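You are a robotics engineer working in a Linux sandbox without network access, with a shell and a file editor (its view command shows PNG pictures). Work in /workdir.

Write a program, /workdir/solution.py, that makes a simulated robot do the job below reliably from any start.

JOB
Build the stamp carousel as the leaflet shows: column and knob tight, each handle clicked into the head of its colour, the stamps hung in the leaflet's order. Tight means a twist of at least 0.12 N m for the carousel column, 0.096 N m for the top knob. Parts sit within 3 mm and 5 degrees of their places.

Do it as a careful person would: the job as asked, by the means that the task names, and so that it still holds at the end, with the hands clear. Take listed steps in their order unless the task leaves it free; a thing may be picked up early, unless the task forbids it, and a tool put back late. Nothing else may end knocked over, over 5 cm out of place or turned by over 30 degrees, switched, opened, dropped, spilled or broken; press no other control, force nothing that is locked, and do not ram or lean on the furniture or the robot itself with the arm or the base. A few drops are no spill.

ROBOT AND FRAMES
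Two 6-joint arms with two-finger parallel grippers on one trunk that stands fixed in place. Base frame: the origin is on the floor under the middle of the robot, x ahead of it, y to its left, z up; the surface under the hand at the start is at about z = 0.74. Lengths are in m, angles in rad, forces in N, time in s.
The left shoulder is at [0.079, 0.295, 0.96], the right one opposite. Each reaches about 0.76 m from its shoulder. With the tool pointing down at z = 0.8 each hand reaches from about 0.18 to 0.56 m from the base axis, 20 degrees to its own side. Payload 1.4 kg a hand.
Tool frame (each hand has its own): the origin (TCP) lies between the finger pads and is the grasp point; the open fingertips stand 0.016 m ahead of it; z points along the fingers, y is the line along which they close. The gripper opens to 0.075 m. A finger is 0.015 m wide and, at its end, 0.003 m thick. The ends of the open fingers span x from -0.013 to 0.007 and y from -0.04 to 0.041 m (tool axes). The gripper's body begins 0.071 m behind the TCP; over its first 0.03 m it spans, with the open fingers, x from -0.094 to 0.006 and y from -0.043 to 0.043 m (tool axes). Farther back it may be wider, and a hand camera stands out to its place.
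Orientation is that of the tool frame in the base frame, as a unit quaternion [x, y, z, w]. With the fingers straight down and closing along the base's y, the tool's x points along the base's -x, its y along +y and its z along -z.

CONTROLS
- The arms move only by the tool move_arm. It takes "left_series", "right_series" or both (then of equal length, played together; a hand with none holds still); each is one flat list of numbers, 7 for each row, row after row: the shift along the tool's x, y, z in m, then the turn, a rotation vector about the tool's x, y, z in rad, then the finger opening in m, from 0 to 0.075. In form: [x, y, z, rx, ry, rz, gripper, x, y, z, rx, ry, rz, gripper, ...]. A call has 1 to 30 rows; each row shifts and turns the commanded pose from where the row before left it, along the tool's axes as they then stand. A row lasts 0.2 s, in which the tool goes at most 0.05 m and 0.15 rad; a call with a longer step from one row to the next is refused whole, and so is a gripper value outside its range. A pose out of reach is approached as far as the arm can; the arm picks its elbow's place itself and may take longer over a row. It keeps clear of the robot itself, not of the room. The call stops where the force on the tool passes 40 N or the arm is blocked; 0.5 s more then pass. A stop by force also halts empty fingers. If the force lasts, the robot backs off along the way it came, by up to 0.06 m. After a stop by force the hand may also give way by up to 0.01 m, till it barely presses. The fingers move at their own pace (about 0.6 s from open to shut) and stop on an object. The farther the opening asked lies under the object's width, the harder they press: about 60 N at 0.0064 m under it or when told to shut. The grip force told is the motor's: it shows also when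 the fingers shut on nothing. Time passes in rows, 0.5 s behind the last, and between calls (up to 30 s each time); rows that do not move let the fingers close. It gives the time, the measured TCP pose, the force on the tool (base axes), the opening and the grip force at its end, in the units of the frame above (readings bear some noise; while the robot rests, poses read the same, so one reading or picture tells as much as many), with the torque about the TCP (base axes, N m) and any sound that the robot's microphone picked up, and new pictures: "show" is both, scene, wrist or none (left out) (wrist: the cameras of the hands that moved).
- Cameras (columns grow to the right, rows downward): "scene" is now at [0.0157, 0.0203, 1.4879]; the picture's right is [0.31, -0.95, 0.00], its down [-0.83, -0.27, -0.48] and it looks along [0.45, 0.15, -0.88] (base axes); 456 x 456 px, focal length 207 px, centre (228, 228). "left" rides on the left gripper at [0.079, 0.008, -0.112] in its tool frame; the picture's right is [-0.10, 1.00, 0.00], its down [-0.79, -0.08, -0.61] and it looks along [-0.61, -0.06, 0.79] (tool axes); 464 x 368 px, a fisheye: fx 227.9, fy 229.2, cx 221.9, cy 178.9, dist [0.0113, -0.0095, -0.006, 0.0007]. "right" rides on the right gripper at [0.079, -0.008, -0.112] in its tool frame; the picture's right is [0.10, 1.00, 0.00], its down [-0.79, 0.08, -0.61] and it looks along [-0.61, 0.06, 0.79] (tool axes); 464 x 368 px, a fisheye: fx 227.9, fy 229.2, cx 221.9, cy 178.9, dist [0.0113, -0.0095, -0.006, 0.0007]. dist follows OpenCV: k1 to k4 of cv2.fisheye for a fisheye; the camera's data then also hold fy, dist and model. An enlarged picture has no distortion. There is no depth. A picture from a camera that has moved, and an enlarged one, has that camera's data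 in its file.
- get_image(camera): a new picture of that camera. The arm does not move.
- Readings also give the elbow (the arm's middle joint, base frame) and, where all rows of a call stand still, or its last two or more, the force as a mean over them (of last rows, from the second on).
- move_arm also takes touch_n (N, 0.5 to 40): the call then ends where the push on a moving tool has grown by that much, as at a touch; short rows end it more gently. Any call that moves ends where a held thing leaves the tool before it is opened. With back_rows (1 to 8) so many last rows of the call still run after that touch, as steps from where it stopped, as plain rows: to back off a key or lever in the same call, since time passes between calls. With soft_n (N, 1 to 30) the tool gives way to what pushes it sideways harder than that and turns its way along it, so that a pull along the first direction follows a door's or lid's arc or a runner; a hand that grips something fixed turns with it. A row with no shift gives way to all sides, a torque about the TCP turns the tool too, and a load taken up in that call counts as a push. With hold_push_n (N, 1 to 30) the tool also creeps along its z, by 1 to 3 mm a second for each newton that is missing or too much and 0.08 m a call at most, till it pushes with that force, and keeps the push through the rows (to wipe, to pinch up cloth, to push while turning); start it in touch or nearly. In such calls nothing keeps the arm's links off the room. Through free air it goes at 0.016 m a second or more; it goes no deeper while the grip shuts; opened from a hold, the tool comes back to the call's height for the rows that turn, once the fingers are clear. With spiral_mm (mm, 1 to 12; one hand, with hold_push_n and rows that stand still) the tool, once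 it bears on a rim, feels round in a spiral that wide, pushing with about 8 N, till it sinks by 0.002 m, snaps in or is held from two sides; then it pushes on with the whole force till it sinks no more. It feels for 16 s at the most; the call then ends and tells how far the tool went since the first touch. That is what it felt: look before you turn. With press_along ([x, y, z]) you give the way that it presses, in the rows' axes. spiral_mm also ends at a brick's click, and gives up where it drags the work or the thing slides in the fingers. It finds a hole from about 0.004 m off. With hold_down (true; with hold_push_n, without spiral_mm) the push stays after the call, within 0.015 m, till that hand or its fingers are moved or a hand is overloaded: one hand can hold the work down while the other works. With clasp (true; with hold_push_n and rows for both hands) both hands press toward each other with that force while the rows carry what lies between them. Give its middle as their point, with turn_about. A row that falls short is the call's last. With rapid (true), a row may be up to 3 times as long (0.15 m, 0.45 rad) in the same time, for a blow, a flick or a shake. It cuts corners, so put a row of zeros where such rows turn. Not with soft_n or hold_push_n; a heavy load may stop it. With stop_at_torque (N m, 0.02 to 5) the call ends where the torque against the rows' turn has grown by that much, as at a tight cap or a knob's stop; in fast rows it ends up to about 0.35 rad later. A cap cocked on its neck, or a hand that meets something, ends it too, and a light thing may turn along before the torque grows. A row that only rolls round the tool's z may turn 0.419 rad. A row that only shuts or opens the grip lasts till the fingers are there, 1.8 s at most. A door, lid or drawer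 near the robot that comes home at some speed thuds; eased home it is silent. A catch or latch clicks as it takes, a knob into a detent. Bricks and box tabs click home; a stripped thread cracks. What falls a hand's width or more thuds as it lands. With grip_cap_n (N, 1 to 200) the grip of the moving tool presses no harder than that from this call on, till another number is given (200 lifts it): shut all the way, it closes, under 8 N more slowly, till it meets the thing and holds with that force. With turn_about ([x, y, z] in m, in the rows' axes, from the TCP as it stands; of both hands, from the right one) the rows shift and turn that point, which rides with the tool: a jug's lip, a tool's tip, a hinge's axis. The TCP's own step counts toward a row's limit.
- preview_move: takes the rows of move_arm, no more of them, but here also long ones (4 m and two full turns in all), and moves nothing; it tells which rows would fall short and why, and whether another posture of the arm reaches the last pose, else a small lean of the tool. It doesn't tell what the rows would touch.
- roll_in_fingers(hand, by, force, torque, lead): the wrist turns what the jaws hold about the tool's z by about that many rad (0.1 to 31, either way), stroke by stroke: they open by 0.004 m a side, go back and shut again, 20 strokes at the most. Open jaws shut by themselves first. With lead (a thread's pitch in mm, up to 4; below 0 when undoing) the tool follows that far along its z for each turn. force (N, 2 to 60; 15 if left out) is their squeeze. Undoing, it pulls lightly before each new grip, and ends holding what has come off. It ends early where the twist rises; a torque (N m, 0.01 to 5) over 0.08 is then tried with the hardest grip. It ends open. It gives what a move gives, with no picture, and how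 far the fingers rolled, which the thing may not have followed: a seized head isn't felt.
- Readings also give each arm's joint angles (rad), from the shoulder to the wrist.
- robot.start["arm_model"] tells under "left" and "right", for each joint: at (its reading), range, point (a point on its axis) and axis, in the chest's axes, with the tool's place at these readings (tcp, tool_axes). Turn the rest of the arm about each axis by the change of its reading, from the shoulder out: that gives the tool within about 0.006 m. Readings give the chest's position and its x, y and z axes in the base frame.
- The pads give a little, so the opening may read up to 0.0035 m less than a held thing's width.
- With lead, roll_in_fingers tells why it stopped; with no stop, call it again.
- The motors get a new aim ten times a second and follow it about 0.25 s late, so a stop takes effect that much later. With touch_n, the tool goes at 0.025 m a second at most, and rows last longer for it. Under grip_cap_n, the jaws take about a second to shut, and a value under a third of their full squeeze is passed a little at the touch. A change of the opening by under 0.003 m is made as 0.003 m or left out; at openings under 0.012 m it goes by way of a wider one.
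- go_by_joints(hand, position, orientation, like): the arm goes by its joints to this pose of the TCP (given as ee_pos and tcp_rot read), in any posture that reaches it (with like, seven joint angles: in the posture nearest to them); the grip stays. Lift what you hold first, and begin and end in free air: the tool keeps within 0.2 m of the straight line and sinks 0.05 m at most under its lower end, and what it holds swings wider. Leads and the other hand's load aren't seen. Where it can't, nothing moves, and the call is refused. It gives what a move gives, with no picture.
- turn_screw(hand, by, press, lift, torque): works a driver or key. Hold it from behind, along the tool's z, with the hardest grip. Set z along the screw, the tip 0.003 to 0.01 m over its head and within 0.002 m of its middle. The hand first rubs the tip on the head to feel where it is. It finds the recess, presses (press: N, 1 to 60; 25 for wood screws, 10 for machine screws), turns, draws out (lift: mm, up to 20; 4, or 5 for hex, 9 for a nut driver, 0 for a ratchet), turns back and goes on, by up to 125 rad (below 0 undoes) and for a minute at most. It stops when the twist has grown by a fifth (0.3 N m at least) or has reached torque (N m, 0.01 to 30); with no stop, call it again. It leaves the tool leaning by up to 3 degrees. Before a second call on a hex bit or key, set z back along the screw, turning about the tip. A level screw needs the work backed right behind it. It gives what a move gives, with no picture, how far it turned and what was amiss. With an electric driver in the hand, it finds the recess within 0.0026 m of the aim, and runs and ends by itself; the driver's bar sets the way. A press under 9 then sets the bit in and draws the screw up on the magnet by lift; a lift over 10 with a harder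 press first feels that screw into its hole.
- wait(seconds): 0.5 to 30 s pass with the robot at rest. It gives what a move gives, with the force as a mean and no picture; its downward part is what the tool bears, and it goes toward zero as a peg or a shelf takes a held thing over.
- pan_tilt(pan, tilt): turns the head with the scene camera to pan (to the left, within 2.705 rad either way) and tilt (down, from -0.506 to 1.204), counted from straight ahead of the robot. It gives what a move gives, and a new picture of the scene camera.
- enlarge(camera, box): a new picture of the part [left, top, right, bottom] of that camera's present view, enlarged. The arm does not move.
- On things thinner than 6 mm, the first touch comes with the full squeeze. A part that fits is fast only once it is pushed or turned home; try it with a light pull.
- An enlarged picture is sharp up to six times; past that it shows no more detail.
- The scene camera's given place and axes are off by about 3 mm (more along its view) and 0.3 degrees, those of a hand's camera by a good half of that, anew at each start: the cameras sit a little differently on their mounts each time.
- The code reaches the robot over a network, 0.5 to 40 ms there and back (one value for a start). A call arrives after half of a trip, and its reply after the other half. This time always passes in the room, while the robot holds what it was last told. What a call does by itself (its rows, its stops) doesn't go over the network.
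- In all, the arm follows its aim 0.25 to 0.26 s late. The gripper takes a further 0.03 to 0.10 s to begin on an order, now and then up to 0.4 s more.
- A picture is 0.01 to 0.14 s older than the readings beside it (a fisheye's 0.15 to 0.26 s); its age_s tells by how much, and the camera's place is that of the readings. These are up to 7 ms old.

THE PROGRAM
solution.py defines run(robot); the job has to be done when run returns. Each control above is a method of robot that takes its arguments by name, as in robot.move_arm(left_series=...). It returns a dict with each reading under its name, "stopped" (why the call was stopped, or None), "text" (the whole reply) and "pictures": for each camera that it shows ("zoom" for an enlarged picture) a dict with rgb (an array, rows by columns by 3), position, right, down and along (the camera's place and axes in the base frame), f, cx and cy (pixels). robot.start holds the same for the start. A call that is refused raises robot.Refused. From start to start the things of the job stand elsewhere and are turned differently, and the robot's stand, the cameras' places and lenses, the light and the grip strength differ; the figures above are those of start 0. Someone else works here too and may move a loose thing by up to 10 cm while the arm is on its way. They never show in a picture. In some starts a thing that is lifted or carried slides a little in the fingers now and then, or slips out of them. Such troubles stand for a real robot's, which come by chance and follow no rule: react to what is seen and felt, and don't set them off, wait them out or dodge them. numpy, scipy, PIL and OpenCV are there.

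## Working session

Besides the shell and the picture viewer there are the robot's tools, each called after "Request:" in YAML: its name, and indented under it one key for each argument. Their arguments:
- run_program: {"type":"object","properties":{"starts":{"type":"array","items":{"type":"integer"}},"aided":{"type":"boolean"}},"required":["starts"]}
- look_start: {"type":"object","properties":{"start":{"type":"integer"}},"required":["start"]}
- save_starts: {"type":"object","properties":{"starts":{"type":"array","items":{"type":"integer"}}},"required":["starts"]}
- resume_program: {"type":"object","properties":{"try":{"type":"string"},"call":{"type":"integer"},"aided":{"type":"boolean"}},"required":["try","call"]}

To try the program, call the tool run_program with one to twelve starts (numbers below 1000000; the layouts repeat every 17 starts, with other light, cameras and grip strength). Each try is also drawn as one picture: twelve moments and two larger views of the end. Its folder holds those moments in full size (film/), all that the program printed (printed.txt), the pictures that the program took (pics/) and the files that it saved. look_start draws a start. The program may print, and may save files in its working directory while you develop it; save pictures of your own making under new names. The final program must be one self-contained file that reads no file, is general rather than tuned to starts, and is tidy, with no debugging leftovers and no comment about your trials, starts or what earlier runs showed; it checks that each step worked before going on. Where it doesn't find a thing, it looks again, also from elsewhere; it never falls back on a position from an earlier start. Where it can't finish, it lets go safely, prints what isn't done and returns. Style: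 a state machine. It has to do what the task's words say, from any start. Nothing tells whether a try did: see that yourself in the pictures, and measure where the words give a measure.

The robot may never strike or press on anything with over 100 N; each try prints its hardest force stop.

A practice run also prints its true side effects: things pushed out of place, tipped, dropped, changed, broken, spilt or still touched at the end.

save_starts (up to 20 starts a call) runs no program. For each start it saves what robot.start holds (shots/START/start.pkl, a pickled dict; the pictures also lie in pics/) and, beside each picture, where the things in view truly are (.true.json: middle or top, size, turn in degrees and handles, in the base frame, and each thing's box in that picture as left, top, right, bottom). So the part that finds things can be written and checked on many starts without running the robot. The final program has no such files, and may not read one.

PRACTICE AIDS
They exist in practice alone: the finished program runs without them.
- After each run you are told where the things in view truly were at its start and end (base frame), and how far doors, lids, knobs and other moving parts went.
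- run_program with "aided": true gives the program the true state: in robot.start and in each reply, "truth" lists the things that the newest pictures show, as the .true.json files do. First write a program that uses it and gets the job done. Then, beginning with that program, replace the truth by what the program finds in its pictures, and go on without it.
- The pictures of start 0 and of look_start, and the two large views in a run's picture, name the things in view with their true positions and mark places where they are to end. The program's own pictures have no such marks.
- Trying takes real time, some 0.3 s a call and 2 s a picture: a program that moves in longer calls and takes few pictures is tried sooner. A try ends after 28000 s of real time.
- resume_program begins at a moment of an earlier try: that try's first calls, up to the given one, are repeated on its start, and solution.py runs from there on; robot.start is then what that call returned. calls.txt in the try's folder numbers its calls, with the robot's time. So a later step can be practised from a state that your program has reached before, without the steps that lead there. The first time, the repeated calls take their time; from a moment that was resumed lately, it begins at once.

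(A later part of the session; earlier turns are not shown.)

```bash
cd /workdir/dev; cat src/25_finding.py src/40_eyes.py
```

```text
# ---------------------------------------------------------------- finding the parts

ORDER = ('red', 'orange', 'yellow', 'green', 'blue', 'purple')
SMALL = 0.045

# The ranges of hue, saturation and brightness, all against the grey of the table.
PAINT = {'red': (-14, 9, 0.35, 1, 0, 9), 'orange': (10, 26, 0.48, 1, 0, 9), 'yellow': (36, 62, 0.45, 1, 0, 9),
         'green': (105, 165, 0.28, 1, 0, 9), 'blue': (205, 230, 0.42, 1, 0, 9), 'purple': (240, 290, 0.26, 1, 0, 9),
         'brass': (33, 56, 0.4, 1, 0, 9), 'wood': (23, 38, 0.22, 0.53, 0, 9), 'black': (-60, 300, 0, 0.35, 0, 0.56),
         'grey': (-60, 300, 0, 0.35, 0, 0.9), 'steel': (-60, 300, 0, 0.3, 0.5, 9), 'paper': (-60, 300, 0, 1, 0, 9)}


class Part:
    """A thing on the table: its pose (None while unknown), and whether it belongs to the carousel yet."""

    def __init__(self, name, shape, colour, T=None):
        self.name, self.shape, self.colour = name, shape, colour
        self.T, self.built, self.misses = T, shape is FOOT, []

    @property
    def item(self):
        return self.shape, self.T

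    @property
    def place(self):
        return carry(self.T, self.shape.bulb)

    def trust(self, T):
        """Less than 1 for a pose at which the hand's camera has looked for the part in vain."""
        return 0.7 ** sum(apart(self.shape, T, missed) < 0.005 for missed in self.misses)


def apart(shape, A, B):
    """How far a part is in one pose from where it is in another."""
    return norm(carry(A, shape.ends) - carry(B, shape.ends)).max()


def painted(hsv, colour):
    h0, h1, s0, s1, v0, v1 = PAINT[colour]
    hue, saturation, value = (hsv[..., 0] + 60) % 360 - 60, hsv[..., 1], hsv[..., 2]
    return (h0 <= hue) & (hue <= h1) & (s0 <= saturation) & (saturation <= s1) & (v0 <= value) & (value <= v1)


class Plan(View):
    """Pictures from one place joined into one that looks straight down."""

    PIXEL, NEAR, FAR = 0.001, np.array([0.1, -0.52]), np.array([0.98, 0.64])

    def __init__(self, views):
        eye = views[0].T[:3, 3]
        height, width = ((self.FAR - self.NEAR) / self.PIXEL).round().astype(int)
        cy, cx = (self.FAR - eye[:2]) / self.PIXEL
        picture = dict(right=(0, -1, 0), down=(-1, 0, 0), along=(0, 0, -1), position=eye, cx=cx, cy=cy,
                       f=(eye[2] - TABLE - 0.012) / self.PIXEL, rgb=np.zeros((8, 8, 3)))
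        super().__init__(picture)
        P = self.at_height(np.stack(np.meshgrid(np.arange(0, width, 4), np.arange(0, height, 4)), -1) + 1.5, TABLE)
        total = np.zeros((height, width, 4), np.float32)
        for view in views:
            uv = cv2.resize(view.project(P).clip(-999, 999).astype(np.float32), (width, height))
            inside = np.pad(~view.blind[1:-1, 1:-1], 1).astype(np.uint8)
            share = (cv2.distanceTransform(inside, cv2.DIST_L1, 3) * (view.f[0] / views[0].f[0]) ** 3)[..., None]
            total += cv2.remap(np.dstack([view.rgb * share, share]).astype(np.float32), uv, None, cv2.INTER_LINEAR)
        super().__init__({**picture, 'rgb': total[..., :3] / (total[..., 3:] + 1e-6)})
        self.blind = grown(total[..., 3] < 0.5, 3)
        (u0, v0), (u1, v1) = self.project([(0.58, 0.35, TABLE), (0.3, -0.25, TABLE)]).astype(int)
        self.grey = np.median(self.rgb[v0:v1, u0:u1][~self.blind[v0:v1, u0:u1]][::7], 0)
        self.taken = self.blind.copy()

    def claim(self, shape, T):
        window, mask = self.cover(shape.blocks(), T)
        self.taken[window] |= grown(mask, 1) & (shape is not BLOCK)
        self.slopes[(..., *window)] *= 1 - 0.8 * grown(mask, 2)

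    def put(self, shape, T, uv):
        """T shifted level till the shape's bulb shows at a pixel."""
        bulb = carry(T, shape.bulb)
        return shifted(T, self.at_height(uv, bulb[2]) - bulb)

    def filling(self, mask, shape, T):
        """How much of the shape's cover the mask fills, and how much of the mask spills round it."""
        window, cover = self.cover(shape.blocks(), T)
        area = max(cover.sum(), 1)
        return (mask[window] & cover).sum() / area, (mask[window] & grown(cover, 4) & (cover == 0)).sum() / area

    def by_colour(self, shape, poses, mask):
        """Likely poses of a small part, from the blobs of its colour."""
        _, labels, stats, _ = cv2.connectedComponentsWithStats(grown(~grown(~mask, 5), 5).astype(np.uint8))
        blobs = (labels > 0) & (stats[:, cv2.CC_STAT_AREA] < 5000)[labels]
        depth = cv2.GaussianBlur(cv2.distanceTransform(blobs.astype(np.uint8), cv2.DIST_L2, 5), (0, 0), 2)
        spots = [uv for uv, size in peaks(depth, 20, 20) if size > 0.45 * shape.radius / self.PIXEL]
        tried = [self.put(shape, T, uv) for uv in spots for T in poses]
        found = [search([self], shape, T, 0.008, step=0.002) for T in tried if self.filling(mask, shape, T)[0] > 0.45]
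        return [((match + np.subtract(*self.filling(mask, shape, T)) / 2) * usual(shape, T), T) for match, T in found]

    def by_edges(self, shape, poses, mask, others):
        """Likely poses of a large part, from edges that match its own on all its sides."""
        inner = np.pad(mask[60:-60, 80:-80], [(60, 60), (80, 80)])
        found, share = [], cv2.blur(inner.astype(np.float32), (31, 31))[::2, ::2] ** 2
        if shape is COLUMN:
            spots = self.project([T[:3, 3] for other, T in others if other is not LEAFLET]).astype(np.int32)
            away = cv2.distanceTransform(cv2.fillConvexPoly(np.ones_like(mask, np.uint8), cv2.convexHull(spots), 0), cv2.DIST_L2, 3)
            share /= 1 + (away[::2, ::2] * self.PIXEL / 0.12) ** 4
        for T in poses:
            _, uv, normal = contour(self, shape, T, spacing=5)
            at = self.project(carry(T, shape.bulb)).round().astype(int)
            long, wide = np.linalg.svd(uv - uv.mean(0), full_matrices=False)[2]
            side = np.where(np.abs(normal @ long) > 0.6, 0, np.sign((uv - uv.mean(0)) @ wide))
            match = np.prod([self.matches(uv[side == k], normal[side == k], -at, self.size - 1 - at).clip(0.01)
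                             for k in (-1, 0, 1)], 0) ** (1 / 3) * share
            found += [(merit, self.put(shape, T, 2 * spot)) for spot, merit in peaks(match, 12, 3)]
        return found

    def paint_of(self, part):
        mask = painted(self.hsv, part.colour) & ~self.taken
        if part.shape.size < SMALL and part.colour != 'black':
            mask = ~grown(~grown(mask, 6), 6) & ~self.taken
        return mask

    def judge(self, shape, T, others, mask):
        """How well (0 to 1) the picture bears out a pose near T, and that pose."""
        small = shape.size < SMALL
        match, T = search([self], shape, T, 0.004 if small else 0.013, np.linspace(-0.06, 0.06, 7) * (1 + small), others)
        if shape is not COLUMN:
            sigma = [0.01, 0.01, 1e-5, 1e-4, 1e-4, 0.2]
            T = fit([self], [(shape, T)], carry(T, shape.bulb), sigma, others, (3, 2, 2))[0] @ T
            match = (self.agreement(shape, T, others) + 2 * match) / 4
        fill, spill = self.filling(mask, shape, T)
        return 2 * match * min(1, (fill - small * spill) / 0.8), T

    def stacked(self, shape, T, others):
        """T, raised along the line of sight where it would lie inside one of the large parts."""
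        large = [item for item in others if item[0] in (BLOCK, WHEEL, FOOT) and item[1][2, 3] < TABLE + 0.01]
        for up in np.arange(0, 0.03, 0.002) if large and shape in (HEAD, HANDLE, STAMP, KNOB, COLLAR) else ():
            sight = self.T[:3, 3] - carry(T, shape.bulb)
            raised = shifted(T, sight * up / sight[2])
            if min(other.distance(carry(inv(To) @ raised, shape.skin)).min() for other, To in large) > (-0.001 if up else -0.005):
                return raised
        return T

    def find(self, part, others, likely=()):
        """Of the poses at rest and the likely ones, the one that the picture bears out best, after its merit."""
        shape, mask = part.shape, self.paint_of(part)
        if shape.size < SMALL:
            found = self.by_colour(shape, rests(shape), mask)
        else:
            found = self.by_edges(shape, rests(shape), mask, others)
        poses = [self.stacked(shape, T, others) for _, T in best_first(found)[:24 if shape is COLUMN else 6]]
        found = [self.judge(shape, T, others, mask) for T in poses]
        found = [(merit * usual(shape, T), T) for merit, T in found]
        found += [self.judge(shape, T, others, mask) for T in likely if self.filling(mask, shape, T)[0] > 0.45]
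        return best_first([(0.0, None)] + [(merit * part.trust(T), T) for merit, T in found])[0]

    def shows_bulb(self, part, T):
        """Whether the part's colour shows where its bulb would be."""
        u, v = self.project(carry(T, part.shape.bulb)).round().astype(int)
        return painted(self.hsv[v - 9:v + 10, u - 9:u + 10], part.colour).sum() > 120

    def hidden(self, part, others):
        """The share of the part's edges that is out of sight."""
        return 1 - len(contour(self, *part.item, others)[0]) / max(len(contour(self, *part.item)[0]), 1)


def usual(shape, T):
    """Less than 1 for a way of resting that the part seldom has."""
    odd = shape in (HEAD, KNOB, COLLAR) and slant(T) > 0.3 or shape is COLUMN and slant(T) < 0.3
    return 0.8 if odd or isinstance(shape, Round) and shape.lowest(T) > TABLE + 0.001 else 1.0


def rests(shape):
    """The ways that a part may be at rest, each somewhere in the middle of the table."""
    middle = np.array([0.45, 0.1, 0])
    if shape is LEAFLET:
        lean = pose(rot([0, LEAFLET_LEAN - np.pi / 2, 0]), TABLE * UP) @ pose(p=[shape.half[0], 0, 0])
        return [pose(rot(UP * yaw), (x, 0.2, 0)) @ lean for yaw in np.linspace(-0.15, 0.15, 7) for x in (0.58, 0.65)]
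    if shape is BLOCK or shape is WHEEL:
        yaws = np.linspace(-0.4, 0.4, 17) if shape is BLOCK else np.arange(12) * np.pi / 36
        return [pose(rot(UP * yaw), middle + TABLE * UP) for yaw in yaws]
    count = {COLUMN: 72, KNOB: 12, COLLAR: 8}.get(shape, 30)
    poses = [shape.resting(tilt, yaw) for tilt in shape.tilts
             for yaw in np.arange(count if np.sin(tilt) > 0.1 else 1) * 2 * np.pi / count]
    return [shifted(T, middle) for T in poses]
# ---------------------------------------------------------------- keeping track of the table

LEVEL = [0.004, 0.004, 1e-4, 1e-3, 1e-3, 0.08]
SQUARE = np.array([(1, 1, 0), (1, -1, 0), (-1, 1, 0), (-1, -1, 0)])

# The least merit at which a part counts as found in a plan view.
SURE = {COLUMN: 0.3, KNOB: 0.55}


class Eyes:
    """Brings the room up to date from pictures. One arm is at work at a time, and holds one part at the most."""

    def __init__(self, robot):
        self.robot, self.room = robot, Room()
        self.arms = [Arm(robot, side) for side in ('left', 'right')]
        self.arm = self.held = self.grasp = self.hold = None

    def others(self, skip=()):
        if self.held:
            self.held.T = self.arm.T @ self.hold
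        return self.room.items(skip)

    def enlarged(self, view, P):
        """An enlarged picture that shows these points."""
        by_hand, uv = view.dist is not None, view.project(P) + 0.5
        half = np.clip(np.ptp(uv, axis=0).max(), view.size[0] / 5.5, view.size.min()) / 2
        middle = np.clip((uv.min(0) + uv.max(0)) / 2, half, view.size - half)
        box = [float(v) for v in (*(middle - half), *(middle + half))]
        zoom = View(self.robot.enlarge(camera=self.arm.side if by_hand else 'scene', box=box)['pictures']['zoom'])
        zoom.T = view.T @ inv(view.told) @ zoom.told
        if by_hand:
            zoom.mask_hand(self.arm.T, self.arm.opening)
        return zoom

    def plan_view(self, view):
        tiles = [(x, y, 0.75) + 0.15 * SQUARE for x in (0.33, 0.62) for y in (-0.28, -0.02, 0.24, 0.5)]
        if self.room['leaflet'].T is None:
            tiles.append((0.7, 0.15, 0.85) + 0.3 * SQUARE)
        return Plan([view] + [self.enlarged(view, tile) for tile in tiles if view.shows(view.project(tile.mean(0)))])

    def follow_wheel(self, plan):
        """Refine the pose of the wheel, which has play on the column and tips toward the stamps that it bears."""
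        wheel, stamps = self.room['wheel'], self.room.hung()
        if stamps:
            M, support, _ = fit([plan], [part.item for part in (wheel, *stamps)], carry(wheel.T, WHEEL.middle),
                                np.repeat([1e-4, 0.05], 3), self.room.items([wheel, *stamps]), (6, 4, 2, 2))
            for part in (wheel, *stamps) if support > 0.5 and slant(M @ wheel.T) < 0.08 else ():
                part.T = M @ part.T

    def follow_carousel(self, plan):
        """Refine the pose of what is built, and strike off stamps that no longer hang on it."""
        room, foot, stamps = self.room, self.room['foot'], self.room.hung()
        self.follow_wheel(plan)
        if self.sight(foot, [plan]) < 0.5 and self.sight(foot, [plan], 0.11) < 0.5:
            return
        turns = [turned(np.eye(4), UP * k * np.pi / 3, foot.place) for k in range(6)]
        M = max(turns, key=lambda M: sum(plan.shows_bulb(stamp, M @ stamp.T) for stamp in stamps))
        for part in room.group(foot):
            part.T = M @ part.T
        self.follow_wheel(plan)
        for stamp in stamps:
            if plan.shows_bulb(stamp, stamp.T):
                stamp.T = fit([plan], [stamp.item], stamp.place, LEVEL, room.items([stamp]), (6, 4, 2, 2))[0] @ stamp.T
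            else:
                stamp.T, stamp.built = None, False

    def confirm(self, plan):
        """The parts that the plan view doesn't show where they were thought to be."""
        room, unseen = self.room, []
        begun = len(room.group(room['foot'])) > 1
        if begun:
            self.follow_carousel(plan)
        for part in room.parts.values():
            if part.T is None:
                unseen.append(part)
            elif not (part.shape is LEAFLET or part.built and begun):
                merit, T = plan.judge(*part.item, room.items([part]), plan.paint_of(part))
                if merit * part.trust(T) < SURE.get(part.shape, 0.5):
                    unseen.append(part)
                elif apart(part.shape, T, part.T) > 0.0015 or part.shape is WHEEL:
                    part.T = T
        return unseen

    def seek(self, plan, parts):
        """Find these parts in a plan view; one that isn't found keeps its pose only if that is out of sight."""
        room, parts = self.room, list(parts)
        for item in room.items(parts):
            plan.claim(*item)
        while parts:
            others, part = room.items(parts), parts.pop(0)
            holes = [room['block'].T @ pose(p=(x, y, 0.006)) for x, y, _, _ in BLOCK.marks
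                     if part.shape is HANDLE and room['block'].T is not None]
            merit, T = plan.find(part, others, holes)
            if merit > SURE.get(part.shape, 0.45):
                part.T = T
                plan.claim(*part.item)
            elif part.T is not None and (plan.hidden(part, others) < 0.15 or part.trust(part.T) < 1):
                part.T = None

    def look(self, reach=0):
        """Take a picture with the hand, and correct the arm by the things that it shows."""
        arm, unfit = self.arm, [self.room['leaflet'], self.room['column'], self.held]
        picture = arm.reply['pictures'].get(arm.side) or self.robot.get_image(camera=arm.side)['pictures'][arm.side]
        view = View(picture, arm.camera)
        view.mask_hand(arm.T, arm.opening)
        anchors, others = self.others(unfit), [part.item for part in unfit if part and part.T is not None]
        support, info, T = locate(view, anchors, others, reach)
        if support < 0.65 and not reach:
            wide = locate(view, anchors, others, 12)
            support, info, T = wide if wide[0] > support + 0.15 else (support, info, T)
        if support > 0.5:
            arm.cal.learn(arm.q, arm.aim - arm.q, T, info)
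            arm.cal.base = T @ inv(arm.camera) @ arm.cal.base
        view.T = arm.camera
        return view

    def sight(self, part, views, reach=0.015):
        """Refine the pose of a part that is at rest, and tell how well the pictures bear it out."""
        group = self.room.group(part)
        plain = [member for member in group if member.shape is not COLUMN and member is not self.held] or group
        others, lead = self.others(plain), max(plain, key=lambda member: member.shape.radius)
        if lead.shape is COLUMN:
            starts = [(0.006, np.linspace(-0.06, 0.06, 13), others, 0.0005)]
        else:
            starts = [None, (reach, np.linspace(-0.5, 0.5, 15), others, max(0.0012, reach / 40))]
        best = 0.3, np.eye(4)
        for start in starts:
            M = search(views, *lead.item, *start)[1] @ inv(lead.T) if start else np.eye(4)
            fine, support, _ = fit(views, [(member.shape, M @ member.T) for member in plain], carry(M, lead.place), LEVEL,
                                   others, (2, 2) if lead.shape is COLUMN else (6, 4, 2, 2))
            if support > best[0] + 0.1:
                best = support, fine @ M
            if support > 0.72:
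                break
        for member in group:
            member.T = best[1] @ member.T
        return best[0]

    def check_hold(self, views):
        """Refine the pose of the held part in the hand. Its depth is kept unless it has clearly slid."""
        part, tool = self.held, self.arm.T
        others, about = self.others([part]), carry(part.T, self.grasp.height * UP)

        def refit(T, depth, tilt):
            M, support, _ = fit(views, [(part.shape, T)], about, [0.003, 0.002, depth, 0.003, tilt, 0.003], others,
                                (10, 8, 5, 3, 2, 2), tool[:3, :3])
            return support, M @ T

        support, T = refit(part.T, 0.002, 0.05)
        if support < 0.6:
            slides = np.array([x * tool[:3, 0] + z * tool[:3, 2] for x in np.linspace(-0.012, 0.012, 25) for z in np.linspace(-0.004, 0.016, 14)])
            tilts = [turned(part.T, tilt * tool[:3, 1], about) for tilt in np.linspace(-0.5, 0.5, 21)]
            matches = np.array([views[0].match(part.shape, tilted, slides, others) for tilted in tilts])
            k, j = np.unravel_index(matches.argmax(), matches.shape)
            wide = refit(shifted(tilts[k], slides[j]), 0.002, 0.05)
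            support, T = wide if wide[0] > support + 0.15 else (support, T)
        M = T @ inv(part.T)
        if abs((carry(M, about) - about) @ tool[:3, 2]) < 0.0018 and norm(rotvec(M[:3, :3])) * part.shape.length < 0.0012:
            support, T = refit(part.T, 0.00005, 0.003)
        if support < 0.35:
            raise Setback('the %s is not in the fingers as it was' % part.name)
        part.T, self.hold = T, inv(tool) @ T
        return support
```

```bash
cd /workdir/dev; cat src/20_vision.py src/15_shapes.py
```

```text
# ---------------------------------------------------------------- seeing

GAMMA = 1.5


class View:
    """A picture with its camera; T is the camera's pose (x right, y down, z along)."""

    CONTRAST = np.float32([[0.58, 1.1, 0.6], [0.58, -1.1, 0.6], [0.58, 0, -1.2]]) / GAMMA

    def __init__(self, picture, T=None):
        self.rgb = picture['rgb']
        axes = np.column_stack([picture['right'], picture['down'], picture['along']])
        self.told = pose(Rot.from_matrix(axes).as_matrix(), picture['position'])
        self.T = self.told if T is None else T
        self.f = np.array([picture['f'], picture.get('fy', picture['f'])])
        self.c = np.array([picture['cx'], picture['cy']]) - 0.5
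        self.dist = picture['dist'] if picture.get('model') == 'fisheye' else None
        self.size = np.array(self.rgb.shape[1::-1])
        self.light = cv2.GaussianBlur((self.rgb.astype(np.float32) + 25) ** GAMMA, (0, 0), 0.8)
        self.blind = np.zeros(self.rgb.shape[:2], bool)

    def project(self, P):
        d = (np.asarray(P) - self.T[:3, 3]) @ self.T[:3, :3]
        if self.dist is None:
            return self.c + self.f * d[..., :2] / np.maximum(d[..., 2:], 1e-4)
        r = np.linalg.norm(d[..., :2], axis=-1, keepdims=True) + 1e-12
        t = np.arctan2(r, d[..., 2:])
        return self.c + self.f * d[..., :2] / r * t * np.polyval([*self.dist[::-1], 1], np.minimum(t, 1.5) ** 2)

    def ray(self, uv):
        m = (np.asarray(uv, float) - self.c) / self.f
        if self.dist is None:
            d = np.concatenate([m, np.ones_like(m[..., :1])], -1)
        else:
            t = r = np.linalg.norm(m, axis=-1, keepdims=True) + 1e-12
            for _ in range(5):
                t = r / np.polyval([*self.dist[::-1], 1], t * t)
            d = np.concatenate([m / r * np.sin(t), np.cos(t)], -1)
        return d / np.linalg.norm(d, axis=-1, keepdims=True) @ self.T[:3, :3].T

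    def at_height(self, uv, z):
        d = self.ray(uv)
        return self.T[:3, 3] + d * ((z - self.T[2, 3]) / d[..., 2:])

    def shows(self, uv, border=2):
        ok = np.all((uv >= border) & (uv < self.size - 1 - border), axis=-1)
        ij = np.clip(np.nan_to_num(uv), 0, self.size - 1).round().astype(int)
        return ok & ~self.blind[ij[..., 1], ij[..., 0]]

    def cover(self, blocks, T):
        """The pixels that convex blocks cover, as a window of the picture and a mask in it."""
        if self.dist is not None:
            blocks = [np.concatenate([(b[:, None] * t + b * (1 - t)).reshape(-1, 3) for t in (0.5, 0.25)])
                      if len(b) == 8 else b for b in blocks]
        corners = [np.clip(self.project(carry(T, block)), -3000, 3000) for block in blocks]
        low = np.clip(np.vstack(corners).min(0) - 8, 0, self.size - 1).astype(int)
        high = np.clip(np.vstack(corners).max(0) + 9, low + 1, self.size).astype(int)
        mask = np.zeros((high - low)[::-1], np.uint8)
        for uv in corners:
            cv2.fillConvexPoly(mask, cv2.convexHull((16 * (uv - low)).astype(np.int32)), 1, shift=4)
        return np.s_[low[1]:high[1], low[0]:high[0]], mask

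    def mask(self, blocks, T, rim=2):
        window, mask = self.cover(blocks, T)
        self.blind[window] |= grown(mask, rim)

    def mask_hand(self, tool, opening):
        self.mask(hand_blocks(opening), tool, int(1.5 + 0.008 * self.f[0]))
        if self.dist is not None:
            self.blind[int(self.c[1] + 0.45 * self.f[1]):] = True

    def sample(self, uv):
        uv = uv.astype(np.float32)
        return cv2.remap(self.light, uv[..., 0], uv[..., 1], cv2.INTER_LINEAR, borderMode=cv2.BORDER_REPLICATE)

    @cached_property
    def hsv(self):
        return cv2.cvtColor(cv2.GaussianBlur((self.rgb / self.grey).astype(np.float32), (0, 0), 1), cv2.COLOR_RGB2HSV)

    @cached_property
    def slopes(self):
        """For twelve directions, how much of an edge runs across each, and how much the light rises along it."""
        tones = np.log(self.light) @ self.CONTRAST
        gx, gy = cv2.Sobel(tones, -1, 1, 0) / 8, cv2.Sobel(tones, -1, 0, 1) / 8
        xx, xy, yy = (gx * gx).sum(2), (gx * gy).sum(2), (gy * gy).sum(2)
        angle, size = 0.5 * np.arctan2(2 * xy, xx - yy), np.sqrt(xx + yy)
        size = np.maximum(size - cv2.GaussianBlur(size, (0, 0), 1.5), 0)
        size = size / (size + 0.006) * ~self.blind
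        maps = []
        for way in np.arange(12, dtype=np.float32) * np.pi / 12:
            edge = size * np.cos(2 * (angle - way)).clip(-0.5, 1) ** 3
            rise = edge.clip(0) * np.sign(gx[..., 0] * np.cos(way) + gy[..., 0] * np.sin(way))
            maps.append([cv2.GaussianBlur(layer, (0, 0), 1.1) for layer in (edge, rise)])
        return np.array(maps)

    def matches(self, uv, normal, low, high):
        """How well edge points match at every second shift from low to high."""
        total = np.zeros(((high - low) // 2 + 1)[::-1], np.float32)
        for corner, way in zip(uv.round().astype(int) + low, ways(normal) % 12):
            skip = np.maximum(0, (1 - corner) // 2)
            u, v = corner + 2 * skip
            target = total[skip[1]:, skip[0]:]
            edge = self.slopes[way, 0, v:v + 2 * target.shape[0]:2, u:u + 2 * target.shape[1]:2]
            target[:edge.shape[0], :edge.shape[1]] += edge
        return total / max(len(uv), 1)

    def match(self, shape, T, shifts, others=()):
        """How well the shape's edges match at each shift in space.

        The shiny column is known best by its steps and by the shade along its sides."""
        P, uv, normal = contour(self, shape, T, others, 3.0)
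        u, v = np.clip(self.project(P + shifts[:, None]).round().astype(int), 0, self.size - 1).transpose(2, 0, 1)
        way = ways(normal)
        edge = self.slopes[way % 12, 0, v, u]
        if shape is not COLUMN:
            return edge.sum(1) / max(len(P), 20)
        step = np.abs(normal @ unit(np.subtract(*self.project(carry(T, [0.1 * UP, 0 * UP]))))) > 0.5
        side = edge + np.where(way < 12, -0.35, 0.35) * self.slopes[way % 12, 1, v, u]
        return (2 * edge[:, step].sum(1) / max(step.sum(), 20) + side[:, ~step].sum(1) / max((~step).sum(), 20)) / 3

    def agreement(self, shape, T, others=()):
        """The share of the shape's edge points at which the picture has an edge that runs the same way."""
        _, uv, normal = contour(self, shape, T, others, 3.0)
        if not len(uv):
            return 0.0
        offset, strength = find_edges(self, uv, normal, 2)
        at, aside = uv + offset[:, None] * normal, np.c_[normal[:, 1], -normal[:, 0]]
        cross = norm(np.diff(np.log(self.sample(np.stack([at - aside, at + aside], 1))), axis=1) @ self.CONTRAST)[:, 0] / 2
        good = np.clip((strength - 2 * cross) / 0.012, 0, 1) * np.exp(-0.5 * (offset / 1.2) ** 2)
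        return good.sum() / max(len(uv), 12)


def ways(normal):
    return np.round(np.arctan2(normal[:, 1], normal[:, 0]) / np.pi * 12).astype(int) % 24


def grown(mask, by):
    return cv2.dilate(mask.astype(np.uint8), cv2.getStructuringElement(cv2.MORPH_ELLIPSE, (2 * by + 1,) * 2)) > 0


def peaks(values, apart, count):
    """The pixels of the highest values that lie apart, with these values."""
    values, found = values.copy(), []
    for _ in range(count):
        _, best, _, at = cv2.minMaxLoc(values)
        found.append((np.array(at), best))
        cv2.circle(values, at, apart, -1, -1)
    return found


def contour(view, shape, T, others=(), spacing=4.0):
    """The shape's visible edge points in space, their pixels and their normals in the picture."""
    eye = carry(inv(T), view.T[:3, 3])
    P, D = shape.edges(eye, spacing * norm(eye) / view.f[0])
    P, D = carry(T, P), D @ T[:3, :3].T
    keep = view.shows(view.project(P))
    for other, To in others:
        if To is not T and keep.any():
            back = inv(To)
            keep[keep] = ~other.hides(carry(back, P[keep]), carry(back, view.T[:3, 3]), 0.0005)
    P, uv = P[keep], view.project(P[keep])
    along = unit(view.project(P + 1e-4 * D[keep]) - uv)
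    return P, uv, np.c_[along[:, 1], -along[:, 0]]


def contours(view, items, others=(), spacing=4.0):
    found = [contour(view, shape, T, [*others, *items], spacing) for shape, T in items]
    return [np.concatenate(x) for x in zip(*found)]


def search(views, shape, T, reach, turns=(0,), others=(), step=0.0012):
    """The best match of the shape's edges among level shifts and turns of T, and its pose."""
    span = np.arange(-int(reach / step), int(reach / step) + 1) * step
    shifts = np.stack(np.meshgrid(span, span, [0]), -1).reshape(-1, 3)
    found = []
    for turn in turns if np.sin(slant(T)) > 0.1 or type(shape) is not Round else (0,):
        tried = turned(T, UP * turn, carry(T, shape.bulb))
        match = np.mean([view.match(shape, tried, shifts, others) for view in views], 0)
        found.append((match.max(), shifted(tried, shifts[match.argmax()])))
    return max(found, key=lambda entry: entry[0])


def find_edges(view, uv, normal, reach):
    """How far along its normal each point lies from the best edge, and that edge's strength."""
    s = np.arange(-reach - 2, reach + 2.01, 0.5)
    line = uv[:, None] + s[None, :, None] * normal[:, None]
    aside = np.c_[normal[:, 1], -normal[:, 0]][:, None]
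    light = sum(view.sample(line + k * aside) for k in (-1.2, 0, 1.2))
    tones = light / light.mean(1, keepdims=True) @ view.CONTRAST
    slope = np.linalg.norm(tones[:, 4:] - tones[:, :-4], axis=2) / 2
    s = s[2:-2]
    slope *= view.shows(line[:, 2:-2], 1)
    mid = slope[:, 1:-1]
    peak = (mid >= slope[:, :-2]) & (mid > slope[:, 2:])
    merit = peak * np.sqrt(mid) * np.exp(-0.5 * (s[1:-1] / (0.8 * reach)) ** 2)
    k, rows = merit.argmax(1) + 1, np.arange(len(uv))
    a, b, c = slope[rows, k - 1], slope[rows, k], slope[rows, k + 1]
    return s[k] + 0.25 * np.clip((c - a) / np.maximum(2 * b - a - c, 1e-9), -1, 1), b * (merit.max(1) > 0)


def edge_rows(view, P, uv, normal, about, reach):
    """Weighted least-squares rows that tie a twist of the points to the edges found."""
    offset, strength = find_edges(view, uv, normal, reach)
    g = np.stack([np.einsum('ij,ij->i', view.project(P + 1e-5 * e) - uv, normal) / 1e-5 for e in np.eye(3)], 1)
    return np.c_[g, np.cross(P - about, g)], offset, np.clip((strength - 0.008) / 0.04, 0, 1)


def solve_robust(J, offset, weight, info, pull, scale):
    x = np.zeros(J.shape[1])
    for k in range(5):
        w = weight / (1 + ((offset - J @ x) / (scale * (2.5, 1.5, 1, 1, 1)[k])) ** 2) ** 2 / (3 * scale) ** 2
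        H = J.T @ (w[:, None] * J)
        x = np.linalg.solve(H + info, J.T @ (w * offset) + info @ pull)
    return x, H


def fit(views, items, about, sigma, others=(), reaches=(8, 5, 3, 2), frame=np.eye(3), M=np.eye(4)):
    """The rigid motion, with spread sigma about a point, that lays the items' edges on the pictures', sought from M on.

    Also gives the share of edge points that were found, and how firmly they fix the motion."""
    B = np.kron(np.eye(2), frame)
    info = B @ np.diag(1 / np.square(sigma)) @ B.T
    support, H = 0.0, np.zeros((6, 6))
    for reach in reaches:
        centre = carry(M, about)
        seen = [(view, contours(view, [(shape, M @ T) for shape, T in items], others)) for view in views]
        rows = [edge_rows(view, *edges, centre, reach) for view, edges in seen if len(edges[0])]
        if not rows:
            return M, 0.0, H
        J, offset, weight = (np.concatenate(x) for x in zip(*rows))
        x, H = solve_robust(J, offset, weight, info, -np.r_[centre - about, rotvec(M[:3, :3])], max(0.6, reach / 4))
        M = moved(M, x, centre)
        support = np.sum((weight > 0.15) & (np.abs(offset - J @ x) < 1.2)) / max(len(J), 12)
    return M, support, H


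def locate(view, items, others, reach):
    """How well and how firmly the things in a picture fix its camera's pose, and that pose.

    The given pose may be off by reach pixels; by a few only if that is 0."""
    def turn_to(roll):
        view.T = given @ pose(rot(UP * roll))
        _, uv, normal = contours(view, items, others)
        near = np.array([reach, reach])
        spot, match = peaks(view.matches(uv, normal, -near, near), 1, 1)[0]
        if not len(uv):
            return 0.0, given
        return match, turned(view.T, swing(view.ray(uv.mean(0) + 2 * spot - near), view.ray(uv.mean(0))), view.T[:3, 3])

    given, found = view.T, []
    starts = best_first([turn_to(roll) for roll in np.linspace(-0.003, 0.003, 1 + reach // 10 * 2) * reach])[:3] if reach else [(1, given)]
    view.T, sigma = given, np.repeat([0.002, 0.008], 3) * (1 + reach / 7)
    for _, start in starts:
        M, support, H = fit([view], items, given[:3, 3], sigma, others, (12, 10, 8, 5, 3, 2, 2) if reach > 12 else (6, 4, 3, 2, 2),
                            M=given @ inv(start))
        found.append((support, 9 * H, inv(M) @ given))
    return best_first(found)[0]
# ---------------------------------------------------------------- shapes of the parts

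def strokes(lines, step):
    """Points and tangents along straight lines given by their ends."""
    P, D = [np.zeros((0, 3))], [np.zeros((0, 3))]
    for a, b in np.asarray(lines, float):
        count = int(np.clip(norm(b - a) / step, 0, 40))
        P.append(a + (b - a) * ((np.arange(count) + 0.5) / max(count, 1))[:, None])
        D.append(np.tile(unit(b - a), (count, 1)))
    return np.vstack(P), np.vstack(D)


class Round:
    """A solid of revolution about z. Its outline runs from bottom to top; all sizes are given in mm.

    rims are the mouths of holes (facing up or down) and steps, bulb is the height of its thickest place, tilts are the ways it can rest."""

    CELL, ROOM = 0.0005, 0.04

    def __init__(self, outline, rims=(), bulb=0, tilts=(0,)):
        self.outline = np.array(outline, float) / 1000
        self.rims = np.array(rims, float).reshape(-1, 3) / [1000, 1000, 1]
        self.bulb, self.tilts = bulb / 1000 * UP, np.radians(tilts)
        self.length, self.radius = self.outline[-1, 1], self.outline[:, 0].max()
        self.middle, self.size = UP * self.length / 2, np.hypot(self.radius, self.length / 2)
        self.ends = np.array([0 * UP, self.length * UP])
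        step = np.diff(self.outline, axis=0)
        self.sides, self.normals = norm(step), unit(np.c_[step[:, 1], -step[:, 0]])
        self.levels = self.outline[:, 1] + np.arange(len(self.outline)) * 1e-9
        cells = np.stack(np.meshgrid(np.arange(0, self.radius + self.ROOM, self.CELL),
                                     np.arange(-self.ROOM, self.length + self.ROOM, self.CELL), indexing='ij'), -1)
        off = cells[:, :, None] - self.outline[:-1]
        off -= step * np.clip((off * step).sum(-1) / self.sides ** 2, 0, 1)[..., None]
        self.field = norm(off).min(-1) * np.where(cells[..., 0] < self.radius_at(cells[..., 1]), -1, 1)

    def radius_at(self, z):
        return np.interp(z, self.levels, self.outline[:, 0], left=-1, right=-1)

    def distance(self, P):
        cell = np.stack([np.hypot(P[..., 0], P[..., 1]), P[..., 2] + self.ROOM], -1) / self.CELL
        kept = np.clip(cell, 0, np.array(self.field.shape) - 1)
        index = kept.round().astype(int)
        return self.field[index[..., 0], index[..., 1]] + norm(cell - kept) * self.CELL * 0.8

    def resting(self, tilt, yaw, floor=TABLE):
        """Its pose at rest with the bulb over the origin; yaw is the way that its bottom end points."""
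        T = pose(rot(UP * yaw) @ rot([0, -tilt, 0]))
        return shifted(T, UP * (floor - self.lowest(T)) - flat(carry(T, self.bulb)))

    def lowest(self, T):
        r, z = self.outline.T
        return T[2, 3] + np.min(z * T[2, 2] - r * np.hypot(T[2, 0], T[2, 1]))

    def blocks(self):
        """Convex blocks of corner points that make up the solid."""
        ring = bearing(np.linspace(0, 2 * np.pi, 32, endpoint=False))
        rings = [r * ring + z * UP for r, z in self.outline[1:-1]]
        return [np.vstack(pair) for pair in zip(rings, rings[1:])]

    @cached_property
    def skin(self):
        step = 0.012
        P = strokes([(r0 * bearing(0) + z0 * UP, r1 * bearing(0) + z1 * UP)
                     for (r0, z0), (r1, z1) in zip(self.outline, self.outline[1:])], step)[0][:, ::2]
        return np.vstack([r * bearing(np.linspace(0, 2 * np.pi, int(4 + 3 * r / step) * 2, endpoint=False)) + z * UP
                          for r, z in np.vstack([P, self.outline[1:-1]])])

    def hides(self, P, eye, margin=0.0):
        """Whether the solid lies between the eye and each point (own frame)."""
        way = unit(eye - P)
        nearest = ((self.middle - P) * way).sum(1)
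        lo, hi = np.maximum(nearest - self.size, 0.0008), nearest + self.size
        tried = (hi > lo) & (norm(P + nearest[:, None] * way - self.middle) < self.size + margin)
        t = lo[tried, None] + (hi - lo)[tried, None] * np.linspace(0, 1, 64) ** 1.5
        Q = P[tried, None] + t[..., None] * way[tried, None]
        tried[tried] = (np.hypot(Q[..., 0], Q[..., 1]) < self.radius_at(Q[..., 2]) + margin).any(1)
        return tried

    def edges(self, eye, step):
        """Points and tangents of the edges seen from the eye (own frame); the solid lies to their right."""
        P, D = [], []
        er, ea = np.hypot(eye[0], eye[1]), np.arctan2(eye[1], eye[0])

        def circle(r):
            return ea + np.linspace(0, 2 * np.pi, int(np.clip(2 * np.pi * r / step, 12, 140)), endpoint=False)

        def add(r, z, a, out, upright=False):
            P.append(np.c_[r * np.cos(a), r * np.sin(a), z + 0 * a])
            along = out[0] * UP - out[1] * bearing(a) if upright else bearing(a + np.pi / 2)
            D.append(along * np.sign((np.cross(along, out[0] * bearing(a) + out[1] * UP) * (eye - P[-1])).sum(1))[:, None])

        for i, (r, z) in enumerate(self.outline[1:-1], 1):
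            n0, n1 = self.normals[i - 1], self.normals[i]
            a = circle(r)
            w0, w1 = ((n[0] * (er * np.cos(a - ea) - r) + n[1] * (eye[2] - z)) * side / norm(eye)
                      for n, side in zip((n0, n1), self.sides[i - 1:]))
            if n0[0] * n1[1] - n0[1] * n1[0] > 0:
                add(r, z, a[(w0 * w1 < 0) | (np.minimum(w0, w1) > step) & (n0 @ n1 < 0.35)], n0 + n1)
        for i, n in enumerate(self.normals):
            (r0, z0), (r1, z1) = self.outline[i:i + 2]
            c = (r0 - n[1] * (eye[2] - z0) / n[0]) / max(er, 1e-9) if n[0] > 0.05 else 2
            count = int(self.sides[i] / step * np.hypot(er, 1e-9) / norm(eye))
            if abs(c) < 1 and count:
                t = (np.arange(count) + 0.5) / count
                for side in (1, -1):
                    add(r0 + t * (r1 - r0), z0 + t * (z1 - z0), ea + side * np.arccos(c) + 0 * t, n, True)
        for r, z, facing in self.rims:
            if not facing or (eye[2] - z) * facing > 0.15 * er:
                add(r, z, circle(r), (-1, 0) if facing else (0, 1))
        P, D = np.vstack(P), np.vstack(D)
        seen = ~self.hides(P, eye, -0.0001)
        return P[seen], D[seen]


class Wheel(Round):
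    """The disc with its hub and its six slots, the first of them along x."""

    SLOT = np.array([(79.5, -9.5, 0), (76, -6.2, 0), (52, -6.2, 0), (52, 6.2, 0), (76, 6.2, 0), (79.5, 9.5, 0)]) / 1000
    THICK = 0.004

    def edges(self, eye, step):
        P, D = super().edges(eye, step)
        keep = (np.hypot(P[:, 0], P[:, 1]) < 0.07) | (np.cos(6 * np.arctan2(P[:, 1], P[:, 0])) < 0.7)
        lines = []
        for k in range(6):
            corners = self.SLOT @ rot(UP * k * np.pi / 3).T
            for a, b in zip(corners, corners[1:]):
                faces = np.cross(b - a, UP) @ (eye - a) > 0
                lines.append(np.array([a, b]) + UP * self.THICK * (faces != (eye[2] > 0)))
        Q, E = strokes(lines, step)
        seen = ~self.hides(Q + UP * 0.005, eye)
        return np.vstack([P[keep], Q[seen]]), np.vstack([D[keep], E[seen]])


class Slab:
    """A box centred over its origin, with ellipses (x, y and half axes) marked on its top; sizes in mm."""

    def __init__(self, size, marks):
        self.half, self.marks = np.array(size) / 2000, np.array(marks) / 1000
        self.middle, self.size = self.half * UP, norm(self.half)
        self.bulb, self.ends = self.middle, np.array([-self.half, self.half])

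    def distance(self, P):
        out = np.abs(P - self.middle) - self.half
        return norm(np.maximum(out, 0)) + np.minimum(out.max(-1), 0)

    def blocks(self):
        return [self.middle + self.half * [(x, y, z) for x in (1, -1) for y in (1, -1) for z in (1, -1)]]

    def hides(self, P, eye, margin=0.0):
        t = (self.middle + np.array([self.half, -self.half])[:, None] - P) / (unit(eye - P) + 1e-12)
        return t.max(0).min(1) > np.maximum(t.min(0).max(1), 0.0008)

    def edges(self, eye, step):
        lines, seen = [], eye - self.middle
        for along in range(3):
            i, j = (along + 1) % 3, (along + 2) % 3
            for si, sj in ((1, 1), (1, -1), (-1, 1), (-1, -1)):
                wi = (si * seen[i] - self.half[i]) / norm(seen) * 2 * self.half[j]
                wj = (sj * seen[j] - self.half[j]) / norm(seen) * 2 * self.half[i]
                if wi * wj < 0 or min(wi, wj) > step:
                    corner = np.zeros((2, 3))
                    corner[:, i], corner[:, j], corner[:, along] = si, sj, (1, -1)
                    lines.append(self.middle + self.half * corner)
        P, D = strokes(lines, step)
        for x, y, a, b in self.marks if seen[2] > 0 else ():
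            t = np.linspace(0, 2 * np.pi, int(np.clip(6 * a / step, 8, 40)), endpoint=False)
            P = np.vstack([P, bearing(t) * [a, b, 0] + [x, y, 2 * self.half[2]]])
            D = np.vstack([D, unit(bearing(t + np.pi / 2) * [a, b, 0])])
        return P, D


HEAD = Round([(0, 0), (14, 0), (14, 1.5), (15, 1.5), (15, 23.7), (0, 23.7)], [(4.5, 23.7, 1)], 12, (0, 180, 90))
HANDLE = Round([(0, 0), (2.6, 0), (3.8, 1.4), (3.8, 10), (8.7, 10), (8.7, 13.8), (4.9, 13.8), (4.9, 40), (10.7, 40),
                (13, 46), (13, 57.5), (8.2, 62), (0, 64.8)], (), 51.5, (83.1,))
STAMP = Round([(0, 0), (14, 0), (14, 1.5), (15, 1.5), (15, 23.7), (8.7, 23.7), (8.7, 27.5), (4.9, 27.5), (4.9, 53.7), (10.7, 53.7),
               (13, 59.7), (13, 71.2), (8.2, 75.7), (0, 78.5)], (), 65.2, (0, 91.5))
COLUMN = Round([(0, 0), (15, 0), (15, 14), (9, 20), (9, 95), (5, 95), (5, 129.3), (4.4, 130), (2.7, 130), (2.7, 141),
                (1.9, 142), (0, 142)], [(4.5, 0, -1), (15, 14, 0), (9, 20, 0), (9, 95, 0)], 60, (0, 94.2))
KNOB = Round([(0, 0), (9.6, 0), (9.6, 14), (14, 14), (14.7, 15.2), (14.7, 26.3), (12.7, 28), (0, 28)], (), 18, (0, 180, 90))
COLLAR = Round([(0, 0), (11.9, 0), (11.9, 11), (0, 11)], [(5.5, 11, 1), (5.5, 0, -1)], 5.5, (0, 90))
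FOOT = Round([(0, 0), (55.5, 0), (55.5, 11.7), (54.8, 12.7), (53, 13.3), (14, 22), (3.9, 22), (3.9, 32), (3, 34), (0, 34)])
WHEEL = Wheel([(0, 0), (80, 0), (80, 4), (14, 4), (14, 24), (0, 24)], [(5.5, 24, 1)])
CAROUSEL = Round([(0, 0), (56, 0), (56, 67), (75, 67), (81, 117), (73, 147), (15, 158), (0, 158)])
BLOCK = Slab((110, 180, 16), [(x, y, 4.5, 4.5) for x in (31, -31) for y in (65, 0, -65)])
LEAFLET = Slab((300, 422, 2), [(68, 164, 22, 36), (-106, -119.5, 34, 34)])
LEAFLET_LEAN = 0.534
```

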